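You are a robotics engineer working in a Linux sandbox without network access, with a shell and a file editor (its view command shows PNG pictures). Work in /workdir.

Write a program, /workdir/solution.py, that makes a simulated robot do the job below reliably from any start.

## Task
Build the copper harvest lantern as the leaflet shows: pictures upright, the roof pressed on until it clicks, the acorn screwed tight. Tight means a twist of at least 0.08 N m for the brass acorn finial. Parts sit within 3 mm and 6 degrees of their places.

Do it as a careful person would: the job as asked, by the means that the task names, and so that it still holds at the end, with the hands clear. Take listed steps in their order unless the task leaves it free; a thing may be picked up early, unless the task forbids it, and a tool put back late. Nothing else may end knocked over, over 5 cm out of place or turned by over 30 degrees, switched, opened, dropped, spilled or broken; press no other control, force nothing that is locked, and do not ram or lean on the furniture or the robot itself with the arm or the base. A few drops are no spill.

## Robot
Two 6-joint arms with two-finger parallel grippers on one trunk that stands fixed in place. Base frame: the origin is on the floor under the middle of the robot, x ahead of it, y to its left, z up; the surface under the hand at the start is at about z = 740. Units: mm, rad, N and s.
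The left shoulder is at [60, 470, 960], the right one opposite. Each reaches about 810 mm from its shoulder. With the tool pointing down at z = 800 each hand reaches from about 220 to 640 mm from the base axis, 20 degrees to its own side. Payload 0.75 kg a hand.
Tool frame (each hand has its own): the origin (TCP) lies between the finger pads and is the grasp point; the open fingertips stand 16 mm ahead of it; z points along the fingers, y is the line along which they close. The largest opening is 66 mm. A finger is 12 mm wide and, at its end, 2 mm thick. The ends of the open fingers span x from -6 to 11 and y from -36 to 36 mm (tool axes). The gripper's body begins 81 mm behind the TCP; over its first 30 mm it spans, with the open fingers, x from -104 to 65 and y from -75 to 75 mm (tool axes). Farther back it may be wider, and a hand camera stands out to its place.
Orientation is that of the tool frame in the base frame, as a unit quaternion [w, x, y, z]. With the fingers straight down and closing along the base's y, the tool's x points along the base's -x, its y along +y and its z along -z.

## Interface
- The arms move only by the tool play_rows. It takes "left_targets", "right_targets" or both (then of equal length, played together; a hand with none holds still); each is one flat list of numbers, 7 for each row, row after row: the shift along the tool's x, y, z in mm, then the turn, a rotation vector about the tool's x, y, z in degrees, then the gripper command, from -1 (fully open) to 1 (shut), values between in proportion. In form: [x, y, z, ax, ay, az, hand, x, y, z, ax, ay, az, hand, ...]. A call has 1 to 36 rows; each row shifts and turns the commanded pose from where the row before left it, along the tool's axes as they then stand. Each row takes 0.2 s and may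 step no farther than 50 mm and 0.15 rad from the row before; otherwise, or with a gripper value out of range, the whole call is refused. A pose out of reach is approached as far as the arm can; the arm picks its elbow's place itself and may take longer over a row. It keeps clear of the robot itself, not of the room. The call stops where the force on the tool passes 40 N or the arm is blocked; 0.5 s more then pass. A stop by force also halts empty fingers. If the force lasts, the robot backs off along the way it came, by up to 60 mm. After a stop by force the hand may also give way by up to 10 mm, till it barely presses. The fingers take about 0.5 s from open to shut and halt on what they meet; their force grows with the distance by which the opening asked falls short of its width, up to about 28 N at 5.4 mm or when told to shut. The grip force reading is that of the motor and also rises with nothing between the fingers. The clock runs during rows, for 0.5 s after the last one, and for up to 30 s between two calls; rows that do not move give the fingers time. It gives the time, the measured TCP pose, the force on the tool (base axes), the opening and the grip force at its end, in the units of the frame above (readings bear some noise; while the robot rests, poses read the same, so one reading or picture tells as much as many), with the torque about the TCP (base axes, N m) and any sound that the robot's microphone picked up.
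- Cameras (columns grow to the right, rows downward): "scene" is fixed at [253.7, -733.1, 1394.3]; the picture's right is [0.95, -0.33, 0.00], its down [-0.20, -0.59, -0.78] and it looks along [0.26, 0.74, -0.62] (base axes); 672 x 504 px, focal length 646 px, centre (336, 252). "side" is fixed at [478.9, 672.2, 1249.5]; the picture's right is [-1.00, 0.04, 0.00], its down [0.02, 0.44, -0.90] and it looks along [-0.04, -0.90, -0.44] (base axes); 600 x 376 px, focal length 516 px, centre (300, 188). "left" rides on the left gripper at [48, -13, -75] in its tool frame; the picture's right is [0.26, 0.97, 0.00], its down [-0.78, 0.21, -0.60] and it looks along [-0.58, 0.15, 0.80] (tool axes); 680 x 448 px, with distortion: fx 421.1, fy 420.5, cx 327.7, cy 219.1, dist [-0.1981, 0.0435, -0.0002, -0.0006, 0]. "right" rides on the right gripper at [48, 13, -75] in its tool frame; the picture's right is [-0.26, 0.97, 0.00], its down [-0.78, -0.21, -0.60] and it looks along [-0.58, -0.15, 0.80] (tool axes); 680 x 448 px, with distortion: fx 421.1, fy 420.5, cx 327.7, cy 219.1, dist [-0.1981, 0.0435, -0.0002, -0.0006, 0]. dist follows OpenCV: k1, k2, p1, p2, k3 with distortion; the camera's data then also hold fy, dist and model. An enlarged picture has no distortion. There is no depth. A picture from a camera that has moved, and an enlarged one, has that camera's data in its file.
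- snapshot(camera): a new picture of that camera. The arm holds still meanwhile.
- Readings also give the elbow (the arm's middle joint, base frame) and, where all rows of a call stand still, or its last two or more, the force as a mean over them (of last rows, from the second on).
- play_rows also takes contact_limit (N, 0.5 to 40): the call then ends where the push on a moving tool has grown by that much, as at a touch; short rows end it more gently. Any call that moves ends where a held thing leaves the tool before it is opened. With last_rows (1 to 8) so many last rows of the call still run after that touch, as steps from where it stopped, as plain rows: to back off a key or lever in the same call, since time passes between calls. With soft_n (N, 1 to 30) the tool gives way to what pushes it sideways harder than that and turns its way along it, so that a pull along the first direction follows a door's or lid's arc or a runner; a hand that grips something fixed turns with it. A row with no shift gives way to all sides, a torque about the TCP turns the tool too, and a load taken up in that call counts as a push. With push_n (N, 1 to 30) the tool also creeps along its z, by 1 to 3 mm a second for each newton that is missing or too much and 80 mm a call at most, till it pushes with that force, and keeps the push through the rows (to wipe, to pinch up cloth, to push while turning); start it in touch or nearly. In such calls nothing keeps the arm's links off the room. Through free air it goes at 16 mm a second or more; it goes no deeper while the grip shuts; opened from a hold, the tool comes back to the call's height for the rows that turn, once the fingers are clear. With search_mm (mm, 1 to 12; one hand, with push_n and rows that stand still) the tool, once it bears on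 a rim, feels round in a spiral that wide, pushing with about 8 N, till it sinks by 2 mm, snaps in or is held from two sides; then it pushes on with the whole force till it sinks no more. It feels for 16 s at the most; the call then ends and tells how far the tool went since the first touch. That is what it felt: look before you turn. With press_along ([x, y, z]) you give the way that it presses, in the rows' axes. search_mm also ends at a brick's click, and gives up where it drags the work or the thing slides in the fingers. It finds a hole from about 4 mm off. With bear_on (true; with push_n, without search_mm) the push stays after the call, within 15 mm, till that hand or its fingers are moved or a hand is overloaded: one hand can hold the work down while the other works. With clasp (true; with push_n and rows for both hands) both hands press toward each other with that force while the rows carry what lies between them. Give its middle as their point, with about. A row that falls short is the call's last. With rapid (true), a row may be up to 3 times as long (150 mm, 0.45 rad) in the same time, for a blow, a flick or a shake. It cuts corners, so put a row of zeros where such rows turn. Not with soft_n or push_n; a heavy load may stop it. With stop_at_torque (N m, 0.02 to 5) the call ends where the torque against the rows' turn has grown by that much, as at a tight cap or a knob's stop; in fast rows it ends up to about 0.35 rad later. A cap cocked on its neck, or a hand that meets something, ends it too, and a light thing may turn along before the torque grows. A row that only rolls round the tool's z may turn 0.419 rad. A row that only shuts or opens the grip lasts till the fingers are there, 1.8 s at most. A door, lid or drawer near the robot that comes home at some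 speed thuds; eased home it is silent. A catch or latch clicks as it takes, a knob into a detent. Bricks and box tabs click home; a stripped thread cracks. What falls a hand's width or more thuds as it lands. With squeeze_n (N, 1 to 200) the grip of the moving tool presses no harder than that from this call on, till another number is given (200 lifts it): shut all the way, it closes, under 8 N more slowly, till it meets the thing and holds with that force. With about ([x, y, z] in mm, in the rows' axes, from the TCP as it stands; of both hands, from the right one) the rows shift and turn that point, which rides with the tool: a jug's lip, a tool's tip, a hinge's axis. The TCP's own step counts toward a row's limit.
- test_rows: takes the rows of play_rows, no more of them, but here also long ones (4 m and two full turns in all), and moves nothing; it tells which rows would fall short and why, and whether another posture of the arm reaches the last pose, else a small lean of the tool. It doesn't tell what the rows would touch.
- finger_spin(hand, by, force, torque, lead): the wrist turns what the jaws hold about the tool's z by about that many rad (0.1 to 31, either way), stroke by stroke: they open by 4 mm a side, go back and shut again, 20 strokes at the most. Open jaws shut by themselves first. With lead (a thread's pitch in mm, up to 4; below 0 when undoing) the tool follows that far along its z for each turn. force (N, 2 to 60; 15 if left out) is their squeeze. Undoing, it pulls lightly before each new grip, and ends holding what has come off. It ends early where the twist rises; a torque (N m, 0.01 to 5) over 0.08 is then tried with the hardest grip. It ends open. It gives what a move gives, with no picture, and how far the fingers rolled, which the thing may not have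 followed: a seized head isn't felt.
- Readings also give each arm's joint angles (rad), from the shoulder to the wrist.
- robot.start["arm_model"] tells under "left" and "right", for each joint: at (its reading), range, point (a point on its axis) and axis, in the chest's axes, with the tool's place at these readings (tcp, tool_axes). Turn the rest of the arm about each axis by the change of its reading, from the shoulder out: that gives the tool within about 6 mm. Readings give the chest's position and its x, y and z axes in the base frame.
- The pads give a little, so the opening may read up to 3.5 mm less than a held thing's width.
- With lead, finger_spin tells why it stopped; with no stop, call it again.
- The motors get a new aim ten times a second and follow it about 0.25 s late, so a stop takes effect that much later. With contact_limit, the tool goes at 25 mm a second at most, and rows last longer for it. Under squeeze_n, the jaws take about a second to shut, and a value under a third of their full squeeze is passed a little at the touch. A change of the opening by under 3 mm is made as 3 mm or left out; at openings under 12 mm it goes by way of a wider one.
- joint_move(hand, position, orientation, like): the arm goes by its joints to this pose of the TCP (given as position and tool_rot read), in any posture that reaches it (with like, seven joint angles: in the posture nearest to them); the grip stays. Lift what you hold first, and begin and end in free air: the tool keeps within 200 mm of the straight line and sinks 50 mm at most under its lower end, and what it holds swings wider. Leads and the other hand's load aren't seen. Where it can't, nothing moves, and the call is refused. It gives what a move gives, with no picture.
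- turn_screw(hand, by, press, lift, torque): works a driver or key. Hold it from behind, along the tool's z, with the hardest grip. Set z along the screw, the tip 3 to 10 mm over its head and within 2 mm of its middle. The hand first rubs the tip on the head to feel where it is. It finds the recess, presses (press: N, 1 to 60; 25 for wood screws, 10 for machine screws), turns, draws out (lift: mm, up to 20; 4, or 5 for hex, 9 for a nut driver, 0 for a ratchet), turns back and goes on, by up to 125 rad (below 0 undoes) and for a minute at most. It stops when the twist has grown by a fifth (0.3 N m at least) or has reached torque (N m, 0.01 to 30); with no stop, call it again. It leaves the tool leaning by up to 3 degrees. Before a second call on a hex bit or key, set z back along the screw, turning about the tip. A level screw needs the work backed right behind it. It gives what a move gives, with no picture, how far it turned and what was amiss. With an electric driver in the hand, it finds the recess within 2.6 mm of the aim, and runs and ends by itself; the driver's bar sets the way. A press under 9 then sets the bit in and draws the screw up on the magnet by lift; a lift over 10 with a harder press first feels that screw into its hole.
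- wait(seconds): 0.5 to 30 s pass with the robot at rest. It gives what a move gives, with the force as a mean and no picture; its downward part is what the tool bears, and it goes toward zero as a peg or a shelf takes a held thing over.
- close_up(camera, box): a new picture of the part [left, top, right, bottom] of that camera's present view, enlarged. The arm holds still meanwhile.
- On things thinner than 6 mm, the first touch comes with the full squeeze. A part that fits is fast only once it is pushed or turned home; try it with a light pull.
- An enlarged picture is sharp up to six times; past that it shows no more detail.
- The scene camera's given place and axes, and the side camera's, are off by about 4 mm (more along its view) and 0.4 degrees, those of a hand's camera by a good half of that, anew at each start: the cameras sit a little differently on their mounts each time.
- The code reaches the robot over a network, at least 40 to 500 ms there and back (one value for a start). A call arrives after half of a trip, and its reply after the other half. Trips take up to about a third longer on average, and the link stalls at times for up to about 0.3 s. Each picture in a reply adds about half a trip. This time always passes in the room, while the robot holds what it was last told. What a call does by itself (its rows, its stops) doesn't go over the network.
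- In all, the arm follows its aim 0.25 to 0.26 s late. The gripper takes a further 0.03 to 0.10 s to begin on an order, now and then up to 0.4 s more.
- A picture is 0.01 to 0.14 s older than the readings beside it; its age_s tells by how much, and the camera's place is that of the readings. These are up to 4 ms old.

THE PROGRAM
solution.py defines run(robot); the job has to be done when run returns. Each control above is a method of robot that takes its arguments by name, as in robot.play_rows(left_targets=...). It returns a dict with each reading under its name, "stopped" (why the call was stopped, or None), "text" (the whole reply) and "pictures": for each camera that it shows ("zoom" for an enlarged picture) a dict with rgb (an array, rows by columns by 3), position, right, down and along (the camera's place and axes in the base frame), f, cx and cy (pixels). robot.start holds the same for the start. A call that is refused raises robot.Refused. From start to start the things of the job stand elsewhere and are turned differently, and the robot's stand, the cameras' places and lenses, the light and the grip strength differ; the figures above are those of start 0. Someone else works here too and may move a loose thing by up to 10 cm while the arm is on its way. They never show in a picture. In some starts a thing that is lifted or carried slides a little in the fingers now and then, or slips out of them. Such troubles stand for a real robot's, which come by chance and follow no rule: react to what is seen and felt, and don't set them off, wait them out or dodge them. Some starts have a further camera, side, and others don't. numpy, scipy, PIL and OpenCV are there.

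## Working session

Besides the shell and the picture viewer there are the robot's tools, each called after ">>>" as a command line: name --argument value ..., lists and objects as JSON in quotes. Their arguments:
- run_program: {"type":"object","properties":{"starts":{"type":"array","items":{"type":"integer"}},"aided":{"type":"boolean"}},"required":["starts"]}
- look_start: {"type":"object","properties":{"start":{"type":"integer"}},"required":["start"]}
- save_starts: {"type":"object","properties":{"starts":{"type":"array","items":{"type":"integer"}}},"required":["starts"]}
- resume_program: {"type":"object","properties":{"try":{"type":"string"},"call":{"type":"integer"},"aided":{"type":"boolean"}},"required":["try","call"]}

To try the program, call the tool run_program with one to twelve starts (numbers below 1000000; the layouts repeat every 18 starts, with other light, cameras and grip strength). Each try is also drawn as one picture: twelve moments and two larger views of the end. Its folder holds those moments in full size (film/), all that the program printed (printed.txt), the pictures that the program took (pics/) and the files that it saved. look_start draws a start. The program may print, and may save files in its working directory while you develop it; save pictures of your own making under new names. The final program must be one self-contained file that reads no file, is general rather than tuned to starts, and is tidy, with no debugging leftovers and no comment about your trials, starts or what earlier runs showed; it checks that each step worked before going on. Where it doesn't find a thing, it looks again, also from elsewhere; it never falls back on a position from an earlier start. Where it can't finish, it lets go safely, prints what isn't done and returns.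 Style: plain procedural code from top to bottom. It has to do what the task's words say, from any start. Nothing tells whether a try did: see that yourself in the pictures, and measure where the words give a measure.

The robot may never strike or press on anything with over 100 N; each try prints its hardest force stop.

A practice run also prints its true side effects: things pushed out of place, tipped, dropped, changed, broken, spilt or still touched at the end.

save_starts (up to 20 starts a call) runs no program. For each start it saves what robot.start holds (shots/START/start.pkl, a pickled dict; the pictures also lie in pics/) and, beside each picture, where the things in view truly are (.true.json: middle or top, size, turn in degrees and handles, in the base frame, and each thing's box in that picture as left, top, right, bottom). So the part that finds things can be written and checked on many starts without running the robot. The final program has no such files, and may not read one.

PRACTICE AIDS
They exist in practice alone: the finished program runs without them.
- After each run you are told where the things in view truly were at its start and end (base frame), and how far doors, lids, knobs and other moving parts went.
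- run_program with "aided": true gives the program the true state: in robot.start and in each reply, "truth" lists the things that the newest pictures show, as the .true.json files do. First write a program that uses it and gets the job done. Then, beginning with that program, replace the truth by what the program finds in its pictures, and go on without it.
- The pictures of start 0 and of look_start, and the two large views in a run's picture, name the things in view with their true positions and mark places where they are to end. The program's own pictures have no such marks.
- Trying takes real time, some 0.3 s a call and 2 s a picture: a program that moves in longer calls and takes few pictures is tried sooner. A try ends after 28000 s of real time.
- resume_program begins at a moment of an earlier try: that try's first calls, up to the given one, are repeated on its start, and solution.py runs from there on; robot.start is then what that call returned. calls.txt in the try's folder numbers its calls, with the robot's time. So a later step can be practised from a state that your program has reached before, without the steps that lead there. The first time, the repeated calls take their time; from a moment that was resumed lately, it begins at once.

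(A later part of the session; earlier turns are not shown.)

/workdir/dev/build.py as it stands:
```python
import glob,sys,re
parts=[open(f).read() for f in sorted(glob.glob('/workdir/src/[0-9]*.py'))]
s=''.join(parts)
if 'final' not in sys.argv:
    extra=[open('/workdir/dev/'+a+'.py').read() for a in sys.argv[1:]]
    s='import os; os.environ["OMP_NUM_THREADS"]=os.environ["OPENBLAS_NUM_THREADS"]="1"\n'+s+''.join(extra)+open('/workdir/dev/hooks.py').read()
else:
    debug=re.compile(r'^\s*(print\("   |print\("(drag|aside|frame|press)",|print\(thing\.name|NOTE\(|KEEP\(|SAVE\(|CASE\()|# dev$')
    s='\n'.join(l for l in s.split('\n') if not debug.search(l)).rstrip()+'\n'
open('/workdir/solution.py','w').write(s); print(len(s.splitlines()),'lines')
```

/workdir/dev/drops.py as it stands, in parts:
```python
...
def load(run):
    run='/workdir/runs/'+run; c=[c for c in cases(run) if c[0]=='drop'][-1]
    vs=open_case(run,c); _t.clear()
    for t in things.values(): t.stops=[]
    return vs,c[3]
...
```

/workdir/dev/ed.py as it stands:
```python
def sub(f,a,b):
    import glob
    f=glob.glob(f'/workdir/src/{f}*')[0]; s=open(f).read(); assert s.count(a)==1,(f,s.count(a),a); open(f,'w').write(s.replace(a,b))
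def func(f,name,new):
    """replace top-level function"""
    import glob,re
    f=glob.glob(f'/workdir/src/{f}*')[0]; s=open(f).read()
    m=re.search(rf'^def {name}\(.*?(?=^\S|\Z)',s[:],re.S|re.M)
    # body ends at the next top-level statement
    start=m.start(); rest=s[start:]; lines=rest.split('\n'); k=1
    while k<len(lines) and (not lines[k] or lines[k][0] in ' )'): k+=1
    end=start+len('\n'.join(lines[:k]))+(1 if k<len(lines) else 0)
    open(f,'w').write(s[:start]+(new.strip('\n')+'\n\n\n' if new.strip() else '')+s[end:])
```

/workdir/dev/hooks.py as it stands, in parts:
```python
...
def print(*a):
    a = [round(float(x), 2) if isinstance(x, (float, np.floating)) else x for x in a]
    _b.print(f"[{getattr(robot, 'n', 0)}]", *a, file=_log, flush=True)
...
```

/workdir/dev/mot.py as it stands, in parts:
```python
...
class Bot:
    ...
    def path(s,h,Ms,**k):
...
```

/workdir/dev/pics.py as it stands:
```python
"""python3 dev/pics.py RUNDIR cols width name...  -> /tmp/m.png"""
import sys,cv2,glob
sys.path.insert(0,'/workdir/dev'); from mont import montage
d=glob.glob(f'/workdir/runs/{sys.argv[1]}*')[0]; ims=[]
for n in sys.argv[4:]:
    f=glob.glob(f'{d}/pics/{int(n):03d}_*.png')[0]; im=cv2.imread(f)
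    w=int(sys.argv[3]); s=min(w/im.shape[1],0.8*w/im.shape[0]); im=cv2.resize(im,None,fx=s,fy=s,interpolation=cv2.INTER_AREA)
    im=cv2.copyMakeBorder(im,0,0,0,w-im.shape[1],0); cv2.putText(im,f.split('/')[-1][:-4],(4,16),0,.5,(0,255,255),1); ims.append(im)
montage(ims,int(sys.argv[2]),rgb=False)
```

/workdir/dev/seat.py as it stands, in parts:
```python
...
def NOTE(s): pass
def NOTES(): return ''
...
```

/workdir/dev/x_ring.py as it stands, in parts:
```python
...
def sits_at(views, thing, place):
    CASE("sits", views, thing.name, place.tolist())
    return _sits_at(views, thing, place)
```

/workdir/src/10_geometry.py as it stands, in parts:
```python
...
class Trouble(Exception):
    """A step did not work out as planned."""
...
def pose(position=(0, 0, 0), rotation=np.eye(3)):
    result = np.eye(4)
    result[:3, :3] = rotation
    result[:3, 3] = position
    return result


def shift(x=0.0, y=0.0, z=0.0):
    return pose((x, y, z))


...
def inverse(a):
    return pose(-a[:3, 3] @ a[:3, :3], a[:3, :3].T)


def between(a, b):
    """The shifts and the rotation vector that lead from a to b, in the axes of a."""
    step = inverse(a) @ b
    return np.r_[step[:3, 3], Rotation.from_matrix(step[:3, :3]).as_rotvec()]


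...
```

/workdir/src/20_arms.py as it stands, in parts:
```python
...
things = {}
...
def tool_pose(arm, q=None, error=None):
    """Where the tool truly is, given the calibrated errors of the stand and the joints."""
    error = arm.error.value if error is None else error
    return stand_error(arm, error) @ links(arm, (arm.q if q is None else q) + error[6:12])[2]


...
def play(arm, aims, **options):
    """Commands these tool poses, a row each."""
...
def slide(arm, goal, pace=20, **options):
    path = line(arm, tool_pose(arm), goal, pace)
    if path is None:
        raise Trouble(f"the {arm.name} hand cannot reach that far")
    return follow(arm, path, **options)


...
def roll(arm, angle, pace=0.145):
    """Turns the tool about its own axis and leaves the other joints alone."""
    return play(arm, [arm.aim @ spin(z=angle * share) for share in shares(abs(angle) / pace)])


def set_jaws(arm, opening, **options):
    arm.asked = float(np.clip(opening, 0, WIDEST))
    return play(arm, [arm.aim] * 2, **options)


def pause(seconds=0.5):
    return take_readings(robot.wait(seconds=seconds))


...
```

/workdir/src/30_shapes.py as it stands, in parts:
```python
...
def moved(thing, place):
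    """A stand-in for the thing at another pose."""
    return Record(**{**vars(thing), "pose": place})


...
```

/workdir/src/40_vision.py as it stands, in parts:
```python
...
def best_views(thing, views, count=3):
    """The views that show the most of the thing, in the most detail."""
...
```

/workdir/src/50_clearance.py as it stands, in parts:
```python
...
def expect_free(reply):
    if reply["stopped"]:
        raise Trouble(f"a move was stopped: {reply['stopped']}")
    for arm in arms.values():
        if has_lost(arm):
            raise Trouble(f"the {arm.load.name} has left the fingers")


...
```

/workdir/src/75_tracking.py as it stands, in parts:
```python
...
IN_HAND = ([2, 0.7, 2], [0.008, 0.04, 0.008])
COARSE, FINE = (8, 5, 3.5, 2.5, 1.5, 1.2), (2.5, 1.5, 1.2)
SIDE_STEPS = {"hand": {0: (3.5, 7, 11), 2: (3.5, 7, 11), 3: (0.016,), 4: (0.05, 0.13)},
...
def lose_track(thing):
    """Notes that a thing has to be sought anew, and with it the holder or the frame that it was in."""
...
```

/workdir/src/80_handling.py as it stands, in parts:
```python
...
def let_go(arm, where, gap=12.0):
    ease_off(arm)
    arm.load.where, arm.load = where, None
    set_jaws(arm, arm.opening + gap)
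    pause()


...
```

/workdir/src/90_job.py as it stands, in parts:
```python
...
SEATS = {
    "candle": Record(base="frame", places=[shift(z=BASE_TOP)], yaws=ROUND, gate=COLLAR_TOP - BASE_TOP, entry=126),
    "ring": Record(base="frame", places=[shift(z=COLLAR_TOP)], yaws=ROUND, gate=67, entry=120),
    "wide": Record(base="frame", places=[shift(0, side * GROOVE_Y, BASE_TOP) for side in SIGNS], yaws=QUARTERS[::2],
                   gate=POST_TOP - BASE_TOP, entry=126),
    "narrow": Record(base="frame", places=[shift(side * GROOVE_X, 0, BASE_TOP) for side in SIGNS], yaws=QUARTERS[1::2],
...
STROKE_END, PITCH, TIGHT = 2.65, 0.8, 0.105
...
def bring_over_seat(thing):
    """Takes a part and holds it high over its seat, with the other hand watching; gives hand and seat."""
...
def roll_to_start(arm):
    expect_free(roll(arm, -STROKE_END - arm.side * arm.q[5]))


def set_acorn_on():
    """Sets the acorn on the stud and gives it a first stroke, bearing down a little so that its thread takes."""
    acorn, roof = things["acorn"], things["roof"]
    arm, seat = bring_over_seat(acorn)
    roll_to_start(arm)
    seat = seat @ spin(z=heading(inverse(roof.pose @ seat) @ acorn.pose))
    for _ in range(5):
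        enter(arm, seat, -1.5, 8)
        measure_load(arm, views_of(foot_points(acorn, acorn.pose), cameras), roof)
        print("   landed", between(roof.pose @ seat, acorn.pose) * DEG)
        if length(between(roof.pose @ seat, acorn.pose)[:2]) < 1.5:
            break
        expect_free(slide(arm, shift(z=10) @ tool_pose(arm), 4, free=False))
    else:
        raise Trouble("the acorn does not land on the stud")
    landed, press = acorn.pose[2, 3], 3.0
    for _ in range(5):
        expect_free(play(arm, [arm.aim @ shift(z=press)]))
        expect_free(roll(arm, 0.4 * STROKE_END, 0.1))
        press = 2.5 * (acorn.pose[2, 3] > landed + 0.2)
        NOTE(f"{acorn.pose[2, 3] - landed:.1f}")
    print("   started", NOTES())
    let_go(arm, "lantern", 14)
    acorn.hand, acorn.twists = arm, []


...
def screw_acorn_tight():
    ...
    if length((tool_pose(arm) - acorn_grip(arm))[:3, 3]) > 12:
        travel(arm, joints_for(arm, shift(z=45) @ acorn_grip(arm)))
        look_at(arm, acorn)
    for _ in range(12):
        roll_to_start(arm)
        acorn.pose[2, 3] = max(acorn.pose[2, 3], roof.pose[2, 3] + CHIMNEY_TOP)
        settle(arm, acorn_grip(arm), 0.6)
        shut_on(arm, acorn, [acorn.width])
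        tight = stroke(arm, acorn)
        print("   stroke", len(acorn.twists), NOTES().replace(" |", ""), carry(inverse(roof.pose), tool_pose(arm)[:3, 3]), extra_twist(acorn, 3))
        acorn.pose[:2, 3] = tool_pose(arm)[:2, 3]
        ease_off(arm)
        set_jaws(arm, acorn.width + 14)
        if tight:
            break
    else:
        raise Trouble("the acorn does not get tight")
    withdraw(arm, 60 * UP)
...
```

>>> run_program --starts '[167,168,169,170,171,172,173,174,175,176,177,178]'

```text
start 167: the program ran to its end; ended at 3500 s after 1507 calls; force stops 0; side effects: none; picture: runs/052_start167/film.png
truly, at the start (base frame, mm): copper lantern frame middle [407.0, 41.0, 804.0], turned -132.0 degrees; slim flameless candle middle [601.0, -100.0, 787.0], turned 83.0 degrees; red berry ring middle [374.0, 259.0, 746.0], turned -169.0 degrees; wide pumpkin pane middle [448.0, -189.0, 803.0], turned -115.0 degrees; wide pumpkin pane middle [379.0, -157.0, 803.0], turned -115.0 degrees; narrow leaf pane middle [413.0, -173.0, 803.0], turned -115.0 degrees; narrow leaf pane middle [344.0, -141.0, 803.0], turned -115.0 degrees; copper lantern roof middle [608.0, 277.0, 772.0], turned 67.0 degrees; brass acorn finial middle [576.0, 42.0, 752.0], turned -139.0 degrees; pane holder middle [398.0, -166.0, 752.0], turned -115.0 degrees
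truly, at the end (base frame, mm): copper lantern frame middle [301.0, -22.0, 804.0], turned -130.0 degrees; slim flameless candle middle [302.0, -23.0, 803.0], turned 132.0 degrees; red berry ring middle [302.0, -22.0, 768.0], turned -169.0 degrees; wide pumpkin pane middle [328.0, -46.0, 811.0], turned -130.0 degrees; wide pumpkin pane middle [274.0, 1.0, 811.0], turned -130.0 degrees; narrow leaf pane middle [270.0, -59.0, 811.0], turned -40.0 degrees; narrow leaf pane middle [332.0, 15.0, 811.0], turned 140.0 degrees; copper lantern roof middle [301.0, -22.0, 894.0], turned 50.0 degrees; brass acorn finial middle [301.0, -22.0, 942.0], turned -33.0 degrees
Trouble: a move was stopped: stopped in row 7 (left hand): the held thing left the tool; the commanded pose is now the measured one.
Trouble: the acorn is not to be found.
Trouble: the acorn is not to be found.
Trouble: the acorn is not to be found.
Trouble: the acorn is not to be found.
Trouble: the acorn is not to be found.
Trouble: the acorn is not to be found.
Trouble: the acorn is not to be found.
Giving up: the acorn is not to be found.
Not done: screw the acorn on tight.

start 168: the program ran to its end; ended at 1379 s after 837 calls; force stops 0; side effects: none; picture: runs/052_start168/film.png
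truly, at the start (base frame, mm): copper lantern frame middle [501.0, 47.0, 804.0], turned -84.0 degrees; slim flameless candle middle [566.0, -207.0, 787.0], turned 51.0 degrees; red berry ring middle [495.0, 190.0, 746.0], turned -21.0 degrees; wide pumpkin pane middle [457.0, -183.0, 803.0], turned -77.0 degrees; wide pumpkin pane middle [383.0, -200.0, 803.0], turned -77.0 degrees; narrow leaf pane middle [420.0, -192.0, 803.0], turned -77.0 degrees; narrow leaf pane middle [346.0, -209.0, 803.0], turned -77.0 degrees; copper lantern roof middle [360.0, 67.0, 772.0], turned 82.0 degrees; brass acorn finial middle [430.0, -75.0, 752.0], turned -124.0 degrees; pane holder middle [403.0, -196.0, 752.0], turned -77.0 degrees
truly, at the end (base frame, mm): copper lantern frame middle [276.0, -25.0, 804.0], turned -95.0 degrees; slim flameless candle middle [275.0, -24.0, 803.0], turned 135.0 degrees; red berry ring middle [274.0, -23.0, 768.0], turned -175.0 degrees; wide pumpkin pane middle [240.0, -21.0, 811.0], turned 85.0 degrees; wide pumpkin pane middle [312.0, -28.0, 811.0], turned 85.0 degrees; narrow leaf pane middle [271.0, -72.0, 811.0], turned -5.0 degrees; narrow leaf pane middle [281.0, 24.0, 811.0], turned 175.0 degrees; copper lantern roof middle [276.0, -25.0, 894.0], turned 85.0 degrees; brass acorn finial middle [276.0, -25.0, 936.0], turned -175.0 degrees
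The lantern is built.

start 169: the program ran to its end; ended at 1149 s after 840 calls; force stops 0; side effects: none; picture: runs/052_start169/film.png
truly, at the start (base frame, mm): copper lantern frame middle [331.0, 145.0, 804.0], turned 14.0 degrees; slim flameless candle middle [593.0, 433.0, 787.0], turned 77.0 degrees; red berry ring middle [382.0, 301.0, 746.0], turned -141.0 degrees; wide pumpkin pane middle [531.0, -104.0, 803.0], turned -124.0 degrees; wide pumpkin pane middle [468.0, -61.0, 803.0], turned -124.0 degrees; narrow leaf pane middle [499.0, -82.0, 803.0], turned -124.0 degrees; narrow leaf pane middle [437.0, -39.0, 803.0], turned -124.0 degrees; copper lantern roof middle [554.0, 260.0, 772.0], turned -117.0 degrees; brass acorn finial middle [597.0, 118.0, 752.0], turned -15.0 degrees; pane holder middle [485.0, -73.0, 752.0], turned -124.0 degrees
truly, at the end (base frame, mm): copper lantern frame middle [292.0, -20.0, 804.0], turned -17.0 degrees; slim flameless candle middle [292.0, -21.0, 803.0], turned -116.0 degrees; red berry ring middle [291.0, -22.0, 768.0], turned 81.0 degrees; wide pumpkin pane middle [303.0, 14.0, 811.0], turned 163.0 degrees; wide pumpkin pane middle [282.0, -55.0, 811.0], turned 163.0 degrees; narrow leaf pane middle [338.0, -34.0, 811.0], turned -107.0 degrees; narrow leaf pane middle [246.0, -6.0, 811.0], turned -107.0 degrees; copper lantern roof middle [292.0, -20.0, 894.0], turned 163.0 degrees; brass acorn finial middle [292.0, -20.0, 936.0], turned -143.0 degrees
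The lantern is built.

start 170: the program ran to its end; ended at 1383 s after 911 calls; force stops 0; side effects: none; picture: runs/052_start170/film.png
truly, at the start (base frame, mm): copper lantern frame middle [641.0, 336.0, 804.0], turned 30.0 degrees; slim flameless candle middle [640.0, -31.0, 787.0], turned 99.0 degrees; red berry ring middle [454.0, 206.0, 746.0], turned -143.0 degrees; wide pumpkin pane middle [533.0, -150.0, 803.0], turned -92.0 degrees; wide pumpkin pane middle [457.0, -148.0, 803.0], turned -92.0 degrees; narrow leaf pane middle [495.0, -149.0, 803.0], turned -92.0 degrees; narrow leaf pane middle [419.0, -147.0, 803.0], turned -92.0 degrees; copper lantern roof middle [382.0, 51.0, 772.0], turned -4.0 degrees; brass acorn finial middle [371.0, 248.0, 752.0], turned 92.0 degrees; pane holder middle [479.0, -148.0, 752.0], turned -92.0 degrees
truly, at the end (base frame, mm): copper lantern frame middle [289.0, -28.0, 804.0], turned 27.0 degrees; slim flameless candle middle [289.0, -29.0, 803.0], turned 126.0 degrees; red berry ring middle [289.0, -29.0, 768.0], turned 151.0 degrees; wide pumpkin pane middle [305.0, -60.0, 811.0], turned 27.0 degrees; wide pumpkin pane middle [272.0, 4.0, 811.0], turned 27.0 degrees; narrow leaf pane middle [247.0, -50.0, 811.0], turned -63.0 degrees; narrow leaf pane middle [332.0, -5.0, 811.0], turned 117.0 degrees; copper lantern roof middle [289.0, -28.0, 894.0], turned 28.0 degrees; brass acorn finial middle [289.0, -28.0, 936.0], turned 98.0 degrees
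Trouble: the frame is not where it was.
The lantern is built.

start 171: the program ran to its end; ended at 1281 s after 912 calls; force stops 0; side effects: none; picture: runs/052_start171/film.png
truly, at the start (base frame, mm): copper lantern frame middle [356.0, 41.0, 804.0], turned 162.0 degrees; slim flameless candle middle [510.0, 150.0, 787.0], turned 163.0 degrees; red berry ring middle [305.0, 226.0, 746.0], turned -93.0 degrees; wide pumpkin pane middle [632.0, -29.0, 803.0], turned -105.0 degrees; wide pumpkin pane middle [559.0, -9.0, 803.0], turned -105.0 degrees; narrow leaf pane middle [596.0, -19.0, 803.0], turned -105.0 degrees; narrow leaf pane middle [522.0, 1.0, 803.0], turned -105.0 degrees; copper lantern roof middle [502.0, 301.0, 772.0], turned 78.0 degrees; brass acorn finial middle [540.0, -179.0, 752.0], turned -154.0 degrees
truly, at the end (base frame, mm): copper lantern frame middle [291.0, -102.0, 804.0], turned 154.0 degrees; slim flameless candle middle [290.0, -103.0, 803.0], turned 0.0 degrees; red berry ring middle [291.0, -102.0, 768.0], turned 178.0 degrees; wide pumpkin pane middle [275.0, -135.0, 811.0], turned 154.0 degrees; wide pumpkin pane middle [307.0, -70.0, 811.0], turned 154.0 degrees; narrow leaf pane middle [247.0, -81.0, 811.0], turned -116.0 degrees; narrow leaf pane middle [334.0, -123.0, 811.0], turned -116.0 degrees; copper lantern roof middle [291.0, -102.0, 894.0], turned 154.0 degrees; brass acorn finial middle [291.0, -102.0, 936.0], turned -175.0 degrees
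The lantern is built.

start 172: the program ran to its end; ended at 1345 s after 910 calls; force stops 0; side effects: none; picture: runs/052_start172/film.png
truly, at the start (base frame, mm): copper lantern frame middle [550.0, -1.0, 804.0], turned -77.0 degrees; slim flameless candle middle [424.0, 32.0, 787.0], turned 144.0 degrees; red berry ring middle [435.0, 136.0, 746.0], turned -27.0 degrees; wide pumpkin pane middle [481.0, -189.0, 803.0], turned -75.0 degrees; wide pumpkin pane middle [407.0, -209.0, 803.0], turned -75.0 degrees; narrow leaf pane middle [444.0, -199.0, 803.0], turned -75.0 degrees; narrow leaf pane middle [371.0, -219.0, 803.0], turned -75.0 degrees; copper lantern roof middle [504.0, 331.0, 772.0], turned -144.0 degrees; brass acorn finial middle [358.0, -66.0, 752.0], turned -127.0 degrees; pane holder middle [428.0, -203.0, 752.0], turned -75.0 degrees
truly, at the end (base frame, mm): copper lantern frame middle [298.0, -38.0, 804.0], turned -82.0 degrees; slim flameless candle middle [298.0, -39.0, 803.0], turned 55.0 degrees; red berry ring middle [297.0, -39.0, 768.0], turned -90.0 degrees; wide pumpkin pane middle [262.0, -43.0, 811.0], turned 98.0 degrees; wide pumpkin pane middle [333.0, -32.0, 811.0], turned -82.0 degrees; narrow leaf pane middle [306.0, -85.0, 811.0], turned 8.0 degrees; narrow leaf pane middle [291.0, 10.0, 811.0], turned -172.0 degrees; copper lantern roof middle [298.0, -38.0, 894.0], turned 98.0 degrees; brass acorn finial middle [298.0, -38.0, 936.0], turned 87.0 degrees
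Trouble: the frame is not where it was.
The lantern is built.

start 173: the program ran to its end; ended at 1277 s after 915 calls; force stops 0; side effects: none; picture: runs/052_start173/film.png
truly, at the start (base frame, mm): copper lantern frame middle [417.0, 94.0, 804.0], turned -7.0 degrees; slim flameless candle middle [439.0, 196.0, 787.0], turned -61.0 degrees; red berry ring middle [552.0, 71.0, 746.0], turned 139.0 degrees; wide pumpkin pane middle [563.0, -113.0, 803.0], turned -93.0 degrees; wide pumpkin pane middle [487.0, -109.0, 803.0], turned -93.0 degrees; narrow leaf pane middle [525.0, -111.0, 803.0], turned -93.0 degrees; narrow leaf pane middle [449.0, -106.0, 803.0], turned -93.0 degrees; copper lantern roof middle [615.0, 299.0, 772.0], turned -79.0 degrees; brass acorn finial middle [306.0, 149.0, 752.0], turned 177.0 degrees; pane holder middle [508.0, -110.0, 752.0], turned -93.0 degrees
truly, at the end (base frame, mm): copper lantern frame middle [291.0, -16.0, 804.0], turned -12.0 degrees; slim flameless candle middle [291.0, -16.0, 803.0], turned 106.0 degrees; red berry ring middle [291.0, -17.0, 768.0], turned 177.0 degrees; wide pumpkin pane middle [284.0, -52.0, 811.0], turned 168.0 degrees; wide pumpkin pane middle [299.0, 19.0, 811.0], turned 168.0 degrees; narrow leaf pane middle [244.0, -7.0, 811.0], turned -102.0 degrees; narrow leaf pane middle [338.0, -26.0, 811.0], turned -102.0 degrees; copper lantern roof middle [291.0, -16.0, 894.0], turned 169.0 degrees; brass acorn finial middle [291.0, -16.0, 936.0], turned -145.0 degrees
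The lantern is built.

start 174: the program ran to its end; ended at 1059 s after 730 calls; force stops 0; side effects: none; picture: runs/052_start174/film.png
truly, at the start (base frame, mm): copper lantern frame middle [252.0, 204.0, 804.0], turned -33.0 degrees; slim flameless candle middle [456.0, 231.0, 787.0], turned -135.0 degrees; red berry ring middle [601.0, 304.0, 746.0], turned 2.0 degrees; wide pumpkin pane middle [448.0, 12.0, 803.0], turned -93.0 degrees; wide pumpkin pane middle [372.0, 15.0, 803.0], turned -93.0 degrees; narrow leaf pane middle [410.0, 13.0, 803.0], turned -93.0 degrees; narrow leaf pane middle [334.0, 17.0, 803.0], turned -93.0 degrees; copper lantern roof middle [369.0, 450.0, 772.0], turned -173.0 degrees; brass acorn finial middle [596.0, 72.0, 752.0], turned 97.0 degrees; pane holder middle [393.0, 14.0, 752.0], turned -93.0 degrees
truly, at the end (base frame, mm): copper lantern frame middle [274.0, 201.0, 804.0], turned -49.0 degrees; slim flameless candle middle [274.0, 201.0, 803.0], turned 150.0 degrees; red berry ring middle [274.0, 201.0, 768.0], turned -162.0 degrees; wide pumpkin pane middle [301.0, 225.0, 811.0], turned 131.0 degrees; wide pumpkin pane middle [247.0, 177.0, 811.0], turned 131.0 degrees; narrow leaf pane middle [243.0, 237.0, 811.0], turned 41.0 degrees; narrow leaf pane middle [305.0, 165.0, 811.0], turned -139.0 degrees; copper lantern roof middle [274.0, 201.0, 894.0], turned 131.0 degrees; brass acorn finial middle [274.0, 201.0, 936.0], turned 11.0 degrees
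The lantern is built.

start 175: the program ran to its end; ended at 1187 s after 828 calls; force stops 0; side effects: none; picture: runs/052_start175/film.png
truly, at the start (base frame, mm): copper lantern frame middle [563.0, 38.0, 804.0], turned -13.0 degrees; slim flameless candle middle [284.0, 20.0, 787.0], turned -95.0 degrees; red berry ring middle [432.0, 227.0, 746.0], turned 146.0 degrees; wide pumpkin pane middle [471.0, -188.0, 803.0], turned -79.0 degrees; wide pumpkin pane middle [397.0, -203.0, 803.0], turned -79.0 degrees; narrow leaf pane middle [434.0, -195.0, 803.0], turned -79.0 degrees; narrow leaf pane middle [359.0, -210.0, 803.0], turned -79.0 degrees; copper lantern roof middle [589.0, 267.0, 772.0], turned -148.0 degrees; brass acorn finial middle [390.0, 94.0, 752.0], turned 94.0 degrees; pane holder middle [417.0, -198.0, 752.0], turned -79.0 degrees
truly, at the end (base frame, mm): copper lantern frame middle [295.0, -20.0, 804.0], turned -19.0 degrees; slim flameless candle middle [295.0, -20.0, 803.0], turned 77.0 degrees; red berry ring middle [296.0, -21.0, 768.0], turned -65.0 degrees; wide pumpkin pane middle [284.0, -54.0, 811.0], turned 161.0 degrees; wide pumpkin pane middle [306.0, 14.0, 811.0], turned 161.0 degrees; narrow leaf pane middle [250.0, -4.0, 811.0], turned 71.0 degrees; narrow leaf pane middle [340.0, -35.0, 811.0], turned 71.0 degrees; copper lantern roof middle [295.0, -20.0, 894.0], turned 161.0 degrees; brass acorn finial middle [295.0, -20.0, 936.0], turned -93.0 degrees
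The lantern is built.

start 176: the program ran to its end; ended at 1328 s after 821 calls; force stops 0; side effects: none; picture: runs/052_start176/film.png
truly, at the start (base frame, mm): copper lantern frame middle [313.0, -72.0, 804.0], turned 141.0 degrees; slim flameless candle middle [633.0, 304.0, 787.0], turned -134.0 degrees; red berry ring middle [492.0, 293.0, 746.0], turned 152.0 degrees; wide pumpkin pane middle [558.0, -236.0, 803.0], turned -119.0 degrees; wide pumpkin pane middle [492.0, -200.0, 803.0], turned -119.0 degrees; narrow leaf pane middle [525.0, -218.0, 803.0], turned -119.0 degrees; narrow leaf pane middle [458.0, -181.0, 803.0], turned -119.0 degrees; copper lantern roof middle [514.0, 91.0, 772.0], turned -142.0 degrees; brass acorn finial middle [407.0, 154.0, 752.0], turned -147.0 degrees; pane holder middle [510.0, -210.0, 752.0], turned -119.0 degrees
truly, at the end (base frame, mm): copper lantern frame middle [305.0, -29.0, 804.0], turned 119.0 degrees; slim flameless candle middle [305.0, -28.0, 803.0], turned -168.0 degrees; red berry ring middle [305.0, -29.0, 768.0], turned 76.0 degrees; wide pumpkin pane middle [273.0, -46.0, 811.0], turned -61.0 degrees; wide pumpkin pane middle [336.0, -12.0, 811.0], turned 119.0 degrees; narrow leaf pane middle [282.0, 13.0, 811.0], turned -151.0 degrees; narrow leaf pane middle [328.0, -71.0, 811.0], turned -151.0 degrees; copper lantern roof middle [305.0, -29.0, 894.0], turned 119.0 degrees; brass acorn finial middle [305.0, -29.0, 936.0], turned -33.0 degrees
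The lantern is built.

start 177: the program ran to its end; ended at 1181 s after 843 calls; force stops 0; side effects: none; picture: runs/052_start177/film.png
truly, at the start (base frame, mm): copper lantern frame middle [583.0, 141.0, 804.0], turned -63.0 degrees; slim flameless candle middle [460.0, 178.0, 787.0], turned -43.0 degrees; red berry ring middle [315.0, 242.0, 746.0], turned -48.0 degrees; wide pumpkin pane middle [546.0, -70.0, 803.0], turned -58.0 degrees; wide pumpkin pane middle [482.0, -110.0, 803.0], turned -58.0 degrees; narrow leaf pane middle [514.0, -90.0, 803.0], turned -58.0 degrees; narrow leaf pane middle [450.0, -130.0, 803.0], turned -58.0 degrees; copper lantern roof middle [404.0, 444.0, 772.0], turned 108.0 degrees; brass acorn finial middle [319.0, 63.0, 752.0], turned -121.0 degrees; pane holder middle [500.0, -99.0, 752.0], turned -58.0 degrees
truly, at the end (base frame, mm): copper lantern frame middle [283.0, -27.0, 804.0], turned -65.0 degrees; slim flameless candle middle [283.0, -26.0, 803.0], turned -107.0 degrees; red berry ring middle [283.0, -28.0, 768.0], turned -49.0 degrees; wide pumpkin pane middle [251.0, -42.0, 811.0], turned 115.0 degrees; wide pumpkin pane middle [316.0, -11.0, 811.0], turned -65.0 degrees; narrow leaf pane middle [304.0, -70.0, 811.0], turned 25.0 degrees; narrow leaf pane middle [263.0, 16.0, 811.0], turned 25.0 degrees; copper lantern roof middle [283.0, -27.0, 894.0], turned 115.0 degrees; brass acorn finial middle [283.0, -27.0, 936.0], turned 151.0 degrees
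The lantern is built.

start 178: the program ran to its end; ended at 1182 s after 853 calls; force stops 0; side effects: none; picture: runs/052_start178/film.png
truly, at the start (base frame, mm): copper lantern frame middle [518.0, 60.0, 804.0], turned -113.0 degrees; slim flameless candle middle [279.0, -70.0, 787.0], turned 122.0 degrees; red berry ring middle [284.0, 6.0, 746.0], turned -7.0 degrees; wide pumpkin pane middle [600.0, -169.0, 803.0], turned -99.0 degrees; wide pumpkin pane middle [525.0, -157.0, 803.0], turned -99.0 degrees; narrow leaf pane middle [562.0, -163.0, 803.0], turned -99.0 degrees; narrow leaf pane middle [487.0, -151.0, 803.0], turned -99.0 degrees; copper lantern roof middle [349.0, 205.0, 772.0], turned -161.0 degrees; brass acorn finial middle [299.0, -139.0, 752.0], turned -115.0 degrees; pane holder middle [546.0, -160.0, 752.0], turned -99.0 degrees
truly, at the end (base frame, mm): copper lantern frame middle [273.0, -15.0, 804.0], turned -122.0 degrees; slim flameless candle middle [273.0, -15.0, 803.0], turned 174.0 degrees; red berry ring middle [273.0, -14.0, 768.0], turned -55.0 degrees; wide pumpkin pane middle [242.0, 3.0, 811.0], turned -122.0 degrees; wide pumpkin pane middle [304.0, -34.0, 811.0], turned -121.0 degrees; narrow leaf pane middle [248.0, -56.0, 811.0], turned -31.0 degrees; narrow leaf pane middle [298.0, 26.0, 811.0], turned 148.0 degrees; copper lantern roof middle [273.0, -15.0, 894.0], turned -122.0 degrees; brass acorn finial middle [273.0, -15.0, 936.0], turned -54.0 degrees
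The lantern is built.
```

```bash
cd /workdir; python3 - <<'EOF'
c=[l.split() for l in open('/workdir/runs/052_start167/calls.txt')]
import itertools
# find the start of the repeated searches
s=''.join({'play_rows':'p','snapshot':'S','close_up':'Z','wait':'w','joint_move':'j'}.get(x[3],'?') for x in c)
for i in range(500,800,100): print(i,s[i:i+100])
EOF
ls runs/052_start167/pics | grep "zoom.png" | sort -n | tail -24 | tr '\n' ' '; grep -n "def recover" -A32 src/80*.py; grep -n "def straighten_up" -A14 src/*.py;  grep -n "^def let_go" -A14 src/80*.py; grep -n "^def riders" -A8 src/*.py
```

```text
500 ZZppppwpppZZZZppSZZpppppppppSZZSSppSZZpppSZppppwpppZppppppwpppSZppSZZppSZZppwpppZZpppppwpppSZZpSZppS
600 ZpppppppwpppZZpppppwpppSZZjppSZZZpppSZZZppwppppZZZZpppppppZZZZpppppppZZZZpwppppSSppSSpSpSpSpSpSpSppS
700 pSpSpSpSpSpSSpSpSpSpSpSpSppSpSpSpSpSpSpSSpSpSpSpSpSpSppSpSpSpSpSpSpSSpSpSpSpSpSpSpppSpSpSpSpSpSpwppS
643_zoom.png 647_zoom.png 660_zoom.png 661_zoom.png 672_zoom.png 673_zoom.png 678_zoom.png 679_zoom.png 680_zoom.png 685_zoom.png 686_zoom.png 687_zoom.png 696_zoom.png 697_zoom.png 698_zoom.png 699_zoom.png 707_zoom.png 708_zoom.png 709_zoom.png 710_zoom.png 718_zoom.png 719_zoom.png 720_zoom.png 721_zoom.png 220:def recover():
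221-    """After trouble: notes what has been lost, and takes the hands up and clear of the things."""
222-    pause()
223-    for arm in arms.values():
224-        if has_lost(arm):
225-            lose_track(arm.load)
226-            arm.load.pose, arm.load = arm.load.taken_at, None
227-        if arm.load is None and arm.asked == 0:
228-            ease_off(arm)
229-            set_jaws(arm, arm.opening + 16)
230-        for _ in range(8):
231-            up, cost = stand_off(arm, tool_pose(arm), 20 * UP)
232-            if clearance(arm, arm.q) > 15 or np.isinf(cost) or line(arm, tool_pose(arm), up, 8) is None:
233-                break
234-            slide(arm, up, 8, free=False)
235-        if arm.load is None:
236-            set_jaws(arm, WIDEST)
237-
238-
src/80_handling.py:210:def straighten_up():
src/80_handling.py-211-    """Stands on the table what the hands hold and, if they can get at it, what has fallen onto other things."""
src/80_handling.py-212-    for arm in arms.values():
src/80_handling.py-213-        if arm.load is not None:
src/80_handling.py-214-            move_aside(arm.load)
src/80_handling.py-215-    for thing in list(things.values()):
src/80_handling.py-216-        if thing.where == "askew" and (plan_relay(thing) or plan_shove(thing)):
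src/80_handling.py-217-            move_aside(thing)
src/80_handling.py-218-
src/80_handling.py-219-
src/80_handling.py-220-def recover():
src/80_handling.py-221-    """After trouble: notes what has been lost, and takes the hands up and clear of the things."""
src/80_handling.py-222-    pause()
src/80_handling.py-223-    for arm in arms.values():
src/80_handling.py-224-        if has_lost(arm):
72:def let_go(arm, where, gap=12.0):
73-    ease_off(arm)
74-    arm.load.where, arm.load = where, None
75-    set_jaws(arm, arm.opening + gap)
76-    pause()
77-
78-
79-def withdraw(arm, step):
80-    """Takes the open hand away by this step, straight at first, and then opens it wide."""
81-    expect_free(slide(arm, pose(22 * unit(step)) @ tool_pose(arm), 8))
82-    expect_free(slide(arm, stand_off(arm, tool_pose(arm), step - 22 * unit(step))[0]))
83-    set_jaws(arm, WIDEST)
84-
85-
86-def drag(plan, base):
src/30_shapes.py:171:def riders(thing):
src/30_shapes.py-172-    """The things that move along with this one."""
src/30_shapes.py-173-    place = {"frame": "lantern", "holder": "holder"}.get(thing.kind)
src/30_shapes.py-174-    return [other for other in things.values() if other.where == place]
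src/30_shapes.py-175-
src/30_shapes.py-176-
```

```bash
cd /workdir && sed -n 655,684p runs/052_start167/calls.txt | tr '\n' ';'; python3 dev/pics.py 052_start167 4 330 707 708 709 710 718 719 720 721; sed -n 1,72p src/80_handling.py | grep -n "def has_lost" -A8; grep -n "def has_lost" -A8 src/*.py | cut -c1-160; grep -n "def ease_off" -A14 src/*.py | cut -c1-160; cat dev/x_slip.py
```

```text
655 1050.2 s play_rows;656 1051.6 s play_rows;657 1053.0 s play_rows;658 1054.5 s play_rows;659 1054.8 s close_up;660 1055.2 s close_up;661 1055.7 s close_up;662 1056.2 s close_up;663 1058.8 s play_rows;664 1060.2 s play_rows;665 1061.7 s play_rows;666 1063.0 s play_rows;667 1064.5 s play_rows;668 1066.0 s play_rows;669 1067.4 s play_rows;670 1067.7 s close_up;671 1068.1 s close_up;672 1068.6 s close_up;673 1069.1 s close_up;674 1072.7 s play_rows;675 1074.0 s wait;676 1075.4 s play_rows;677 1076.8 s play_rows;678 1078.5 s play_rows;679 1079.7 s play_rows;680 1080.0 s snapshot;681 1080.4 s snapshot;682 1086.8 s play_rows;683 1093.2 s play_rows;684 1093.5 s snapshot;src/50_clearance.py:148:def has_lost(arm):
src/50_clearance.py-149-    return arm.load is not None and arm.opening < max(1.5, arm.load.width - 4)
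src/50_clearance.py-150-
src/50_clearance.py-151-
src/50_clearance.py-152-def expect_free(reply):
src/50_clearance.py-153-    if reply["stopped"]:
src/50_clearance.py-154-        raise Trouble(f"a move was stopped: {reply['stopped']}")
src/50_clearance.py-155-    for arm in arms.values():
src/50_clearance.py-156-        if has_lost(arm):
src/20_arms.py:193:def ease_off(arm):
src/20_arms.py-194-    """Commands the present posture, so that the hand neither pushes nor springs away."""
src/20_arms.py-195-    return follow(arm, [arm.q], free=False)
src/20_arms.py-196-
src/20_arms.py-197-
src/20_arms.py-198-def roll(arm, angle, pace=0.145):
src/20_arms.py-199-    """Turns the tool about its own axis and leaves the other joints alone."""
src/20_arms.py-200-    return play(arm, [arm.aim @ spin(z=angle * share) for share in shares(abs(angle) / pace)])
src/20_arms.py-201-
src/20_arms.py-202-
src/20_arms.py-203-def set_jaws(arm, opening, **options):
src/20_arms.py-204-    arm.asked = float(np.clip(opening, 0, WIDEST))
src/20_arms.py-205-    return play(arm, [arm.aim] * 2, **options)
src/20_arms.py-206-
src/20_arms.py-207-


# dev: lets chosen parts fall once on their way to the lantern, to exercise the recovery
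_dice = np.random.default_rng(int(os.getcwd().split("start")[-1]) + SEED)
_to_drop = {k for k in ("candle", "ring", "acorn") if _dice.random() < 0.6} | {k for k in EXTRA if _dice.random() < 0.3}
_follow = follow
def follow(arm, path, free=True, **options):
    import sys
    if (arm.load is not None and arm.load.kind in _to_drop and sys._getframe(1).f_code.co_name == "travel"
            and sys._getframe(2).f_code.co_name == "bring_over_seat"):
        _to_drop.discard(arm.load.kind)
        _follow(arm, path[:max(1, int(len(path) * _dice.random() ** 0.7))], free=False)
        print("DROP", arm.load.name, middle(arm.load), "frame", things["frame"].pose[:2, 3])
        load, arm.load = arm.load, None
        set_jaws(arm, WIDEST); pause(1); set_jaws(arm, 0); pause(1)
        arm.load = load
        raise Trouble("staged slip")
    return _follow(arm, path, free, **options)
```

View /tmp/m.png

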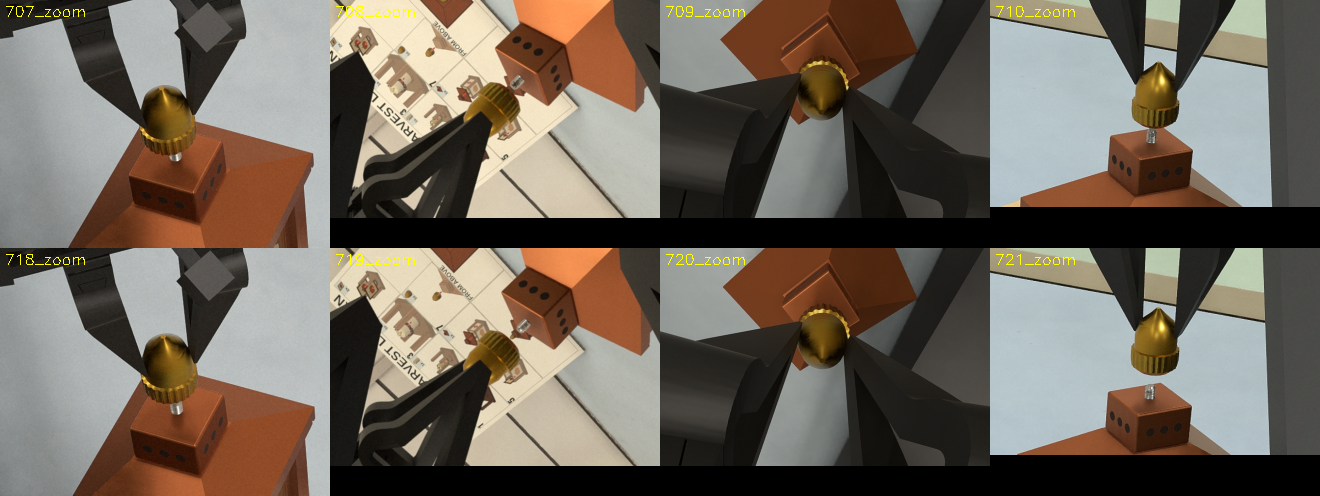

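```bash
cd /workdir && sed -n 1,19p src/80_handling.py; sed -n 43,71p src/80_handling.py; grep -n "^def new_thing" -A6 src/*.py | cut -d- -f3- | cut -c1-170; grep -n "^def make_way" -A10 src/*.py | cut -d- -f3- | cut -c1-170; grep -n "^def travel" -A16 src/*.py | cut -d- -f3- | cut -c1-170; grep -n "^def settle(" -A18 src/*.py | cut -d- -f3- | cut -c1-170; grep -n "\.hand\b\|\.seat\b\|twists" src/*.py | cut -c1-150
```

```text
# ---------------------------------------------------------------- taking, sliding and setting down

def make_way(arm, tools):
    """Sends the other arm to rest if it is in the way of these tool poses."""
    if min(arm_gap(arm, q, arm.other.q) for q in joints_for(arm, np.array(tools))) < 25:
        go_to_rest(arm.other)


def look_at(arm, thing):
    """Corrects a thing's pose with the hand's own camera and with the others that can see it."""
    others = [name for name in cameras if name != arm.name]
    views = [snapshot(arm.name)] + views_of(carry(thing.pose, thing.shape.skin), others)
    before = thing.pose  # dev
    CASE("look", views, arm.name, thing.name)
    locate(views, thing)
    print("   look", thing.name, between(before, thing.pose) * DEG, agreement(views, [thing]), support(views, thing), len(views), NOTES())
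    expect_seen(views, thing)


    expect_free(slide(arm, take, 8))
    settle(arm, take, 0.8)
    return take


def take_hold(plan):
    """Shuts the fingers on a thing and notes how it lies between them."""
    arm, thing, take = plan.arm, plan.thing, reach_for(plan)
    outcomes = [plan.grip, *plan.grip.squarer]
    grip = outcomes[shut_on(arm, thing, [one.width for one in outcomes])]
    miss = between(tool_pose(arm), take)
    print("   took", arm.opening, miss * DEG, np.round([one.width for one in outcomes], 1) if outcomes[1:] else "")
    thing.held, thing.width = motion(miss * (1, 0, 1, 0, 1, 0)) @ inverse(grip.pose), arm.opening
    thing.taken_at, thing.where, arm.load = thing.pose, "hand", thing


def pick_up(plan):
    if plan.thing.where != "hand":
        take_hold(plan)
        arm, take = plan.arm, tool_pose(plan.arm)
        expect_free(slide(arm, shift(z=20) @ take, 7))
        expect_free(slide(arm, pose(take[:3, 3] - plan.take[:3, 3]) @ plan.above))


def holding(arm, place):
    """The tool's pose at which what it holds has this pose."""
    return place @ inverse(arm.load.held)


src/30_shapes.py:156:def new_thing(name, kind, place, where="table"):
    """Where a thing is: on the "table", in the "holder", in a "hand", in the "lantern" or "askew" on others."""
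    return Record(name=name, kind=kind, shape=SHAPES[kind], pose=place, where=where,
                  astray=False, seat=None, home=None, stops=[])


def moved(thing, place):
src/80_handling.py:3:def make_way(arm, tools):
    """Sends the other arm to rest if it is in the way of these tool poses."""
    if min(arm_gap(arm, q, arm.other.q) for q in joints_for(arm, np.array(tools))) < 25:
        go_to_rest(arm.other)


def look_at(arm, thing):
    """Corrects a thing's pose with the hand's own camera and with the others that can see it."""
    others = [name for name in cameras if name != arm.name]
    views = [snapshot(arm.name)] + views_of(carry(thing.pose, thing.shape.skin), others)
    before = thing.pose  # dev
src/50_clearance.py:135:def travel(arm, goal):
    """Takes the arm to a posture by a clear way, after moving the other arm off if need be."""
    if arm.adrift:
        regain_aim(arm)
    path = route(arm, goal) if arm_gap(arm, goal, arm.other.q) > 15 else None
    if path is None and not at_rest(arm.other) and arm.other.load is None:
        go_to_rest(arm.other)
        path = route(arm, goal)
    if path is None:
        raise Trouble(f"the {arm.name} arm finds no clear way")
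    expect_free(follow(arm, path))


def has_lost(arm):
    return arm.load is not None and arm.opening < max(1.5, arm.load.width - 4)


src/20_arms.py:183:def settle(arm, goal, within=0.6, ahead=0.0):
    """Corrects the tool until its point this far ahead of the TCP is within so many mm."""
    for _ in range(6):
        miss = between(goal @ shift(z=ahead), tool_pose(arm) @ shift(z=ahead))
        miss_in_room = goal[:3, :3] @ miss[:3]
        if max(length(miss_in_room[:2]), abs(miss_in_room[2]) / 2.5, 45 * length(miss[3:])) < within:
            break
        expect_free(slide(arm, goal))


def ease_off(arm):
    """Commands the present posture, so that the hand neither pushes nor springs away."""
    return follow(arm, [arm.q], free=False)


def roll(arm, angle, pace=0.145):
    """Turns the tool about its own axis and leaves the other joints alone."""
    return play(arm, [arm.aim @ spin(z=angle * share) for share in shares(abs(angle) / pace)])

src/75_tracking.py:87:        things["frame"].astray, thing.seat = True, inverse(things["frame"].pose) @ thing.pose
src/75_tracking.py:147:    if thing.seat is not None:
src/75_tracking.py:148:        place = things["frame"].pose @ thing.seat
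src/90_job.py:104:    arm, seat, thing.seat = plan.arm, seats[plan.choice], inverse(things["frame"].pose) @ plan.goal
src/90_job.py:247:    acorn.hand, acorn.twists = arm, []
src/90_job.py:256:    """By how much the last twists exceed that of the free run, which is mostly the joint's friction."""
src/90_job.py:257:    return np.mean(acorn.twists[-count:]) - np.median(acorn.twists) if len(acorn.twists) > 8 else 0.0
src/90_job.py:269:        acorn.twists.append(arm.torque[2])
src/90_job.py:283:    arm = acorn.hand
src/90_job.py:293:        print("   stroke", len(acorn.twists), NOTES().replace(" |", ""), carry(inverse(roof.pose), tool_pose(arm)[:3, 3]), extra_twi
```

```bash
cd /workdir && cat > /tmp/e.py <<'EOF'
import sys; sys.path.insert(0,'/workdir/dev')
from ed import *
sub('75','''    if thing.seat is not None:
        place = things["frame"].pose @ thing.seat
        if sits_at(best_views(moved(thing, place), views, 4), thing, place):
            thing.pose, thing.where, thing.astray = place, "lantern", False
            return
''','''    if thing.seat is not None:
        for height in ON_STUD if thing.kind == "acorn" else [0]:
            place = shift(z=height) @ things["frame"].pose @ thing.seat
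            if sits_at(best_views(moved(thing, place), views, 4), thing, place):
                thing.pose, thing.where, thing.astray = place, "lantern", False
                return
''')
sub('75','''COARSE, FINE =''','''ON_STUD = (0, 3, 6)
COARSE, FINE =''')
sub('90','''def set_acorn_on():
    """Sets the acorn on the stud and gives it a first stroke, bearing down a little so that its thread takes."""
    acorn, roof = things["acorn"], things["roof"]
    arm, seat = bring_over_seat(acorn)
    roll_to_start(arm)
''','''def start_thread(arm, acorn):
    """Gives the acorn a first stroke, bearing down a little so that its thread takes."""
    landed, press = tool_pose(arm)[2, 3], 3.0
    for _ in range(5):
        expect_free(play(arm, [arm.aim @ shift(z=press)]))
        expect_free(roll(arm, 0.4 * STROKE_END, 0.1))
        press = 2.5 * (tool_pose(arm)[2, 3] > landed + 0.2)
        NOTE(f"{tool_pose(arm)[2, 3] - landed:.1f}")
    print("   started", NOTES())
    acorn.threaded = True


def set_acorn_on():
    """Sets the acorn on the stud and starts it on the thread."""
    acorn, roof = things["acorn"], things["roof"]
    acorn.threaded, acorn.twists = False, []
    arm, seat = bring_over_seat(acorn)
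    roll_to_start(arm)
''')
sub('90','''    landed, press = acorn.pose[2, 3], 3.0
    for _ in range(5):
        expect_free(play(arm, [arm.aim @ shift(z=press)]))
        expect_free(roll(arm, 0.4 * STROKE_END, 0.1))
        press = 2.5 * (acorn.pose[2, 3] > landed + 0.2)
        NOTE(f"{acorn.pose[2, 3] - landed:.1f}")
    print("   started", NOTES())
    let_go(arm, "lantern", 14)
    acorn.hand, acorn.twists = arm, []
''','''    start_thread(arm, acorn)
    let_go(arm, "lantern", 14)
''')
sub('90','''    arm, seat, thing.seat = plan.arm, seats[plan.choice], inverse(things["frame"].pose) @ plan.goal
''','''    arm, seat = plan.arm, seats[plan.choice]
    thing.hand, thing.seat = arm, inverse(things["frame"].pose) @ plan.goal
''')
sub('90','''        tight = stroke(arm, acorn)
''','''        if not acorn.threaded:
            start_thread(arm, acorn)
        tight = stroke(arm, acorn)
''')
sub('30','astray=False, seat=None, home=None','astray=False, hand=None, seat=None, home=None')
EOF
python3 /tmp/e.py; cat > dev/x_stud.py <<'EOF'


# dev: lets the acorn fall onto its stud, and loses it once in the middle of the screwing
_staged = {"drop", "mid"}
_lower_to = lower_to
def lower_to(arm, place, height, pace):
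    if arm.load.kind == "acorn" and "drop" in _staged:
        _staged.discard("drop")
        _lower_to(arm, place, SEATS["acorn"].gate + 3, pace)
        print("DROP on stud", between(place, arm.load.pose) * DEG)
        load, arm.load = arm.load, None
        set_jaws(arm, arm.opening + 12); pause(1); slide(arm, shift(z=30) @ tool_pose(arm), 8, free=False); set_jaws(arm, 0); pause(1)
        arm.load = load
        raise Trouble("staged slip")
    return _lower_to(arm, place, height, pace)
_stroke = stroke
def stroke(arm, acorn):
    if "mid" in _staged and len(acorn.twists) > 40:
        _staged.discard("mid"); lose_track(acorn)
        raise Trouble("staged loss")
    return _stroke(arm, acorn)
EOF
python3 dev/build.py keep x_stud
```

```text
2636 lines
```

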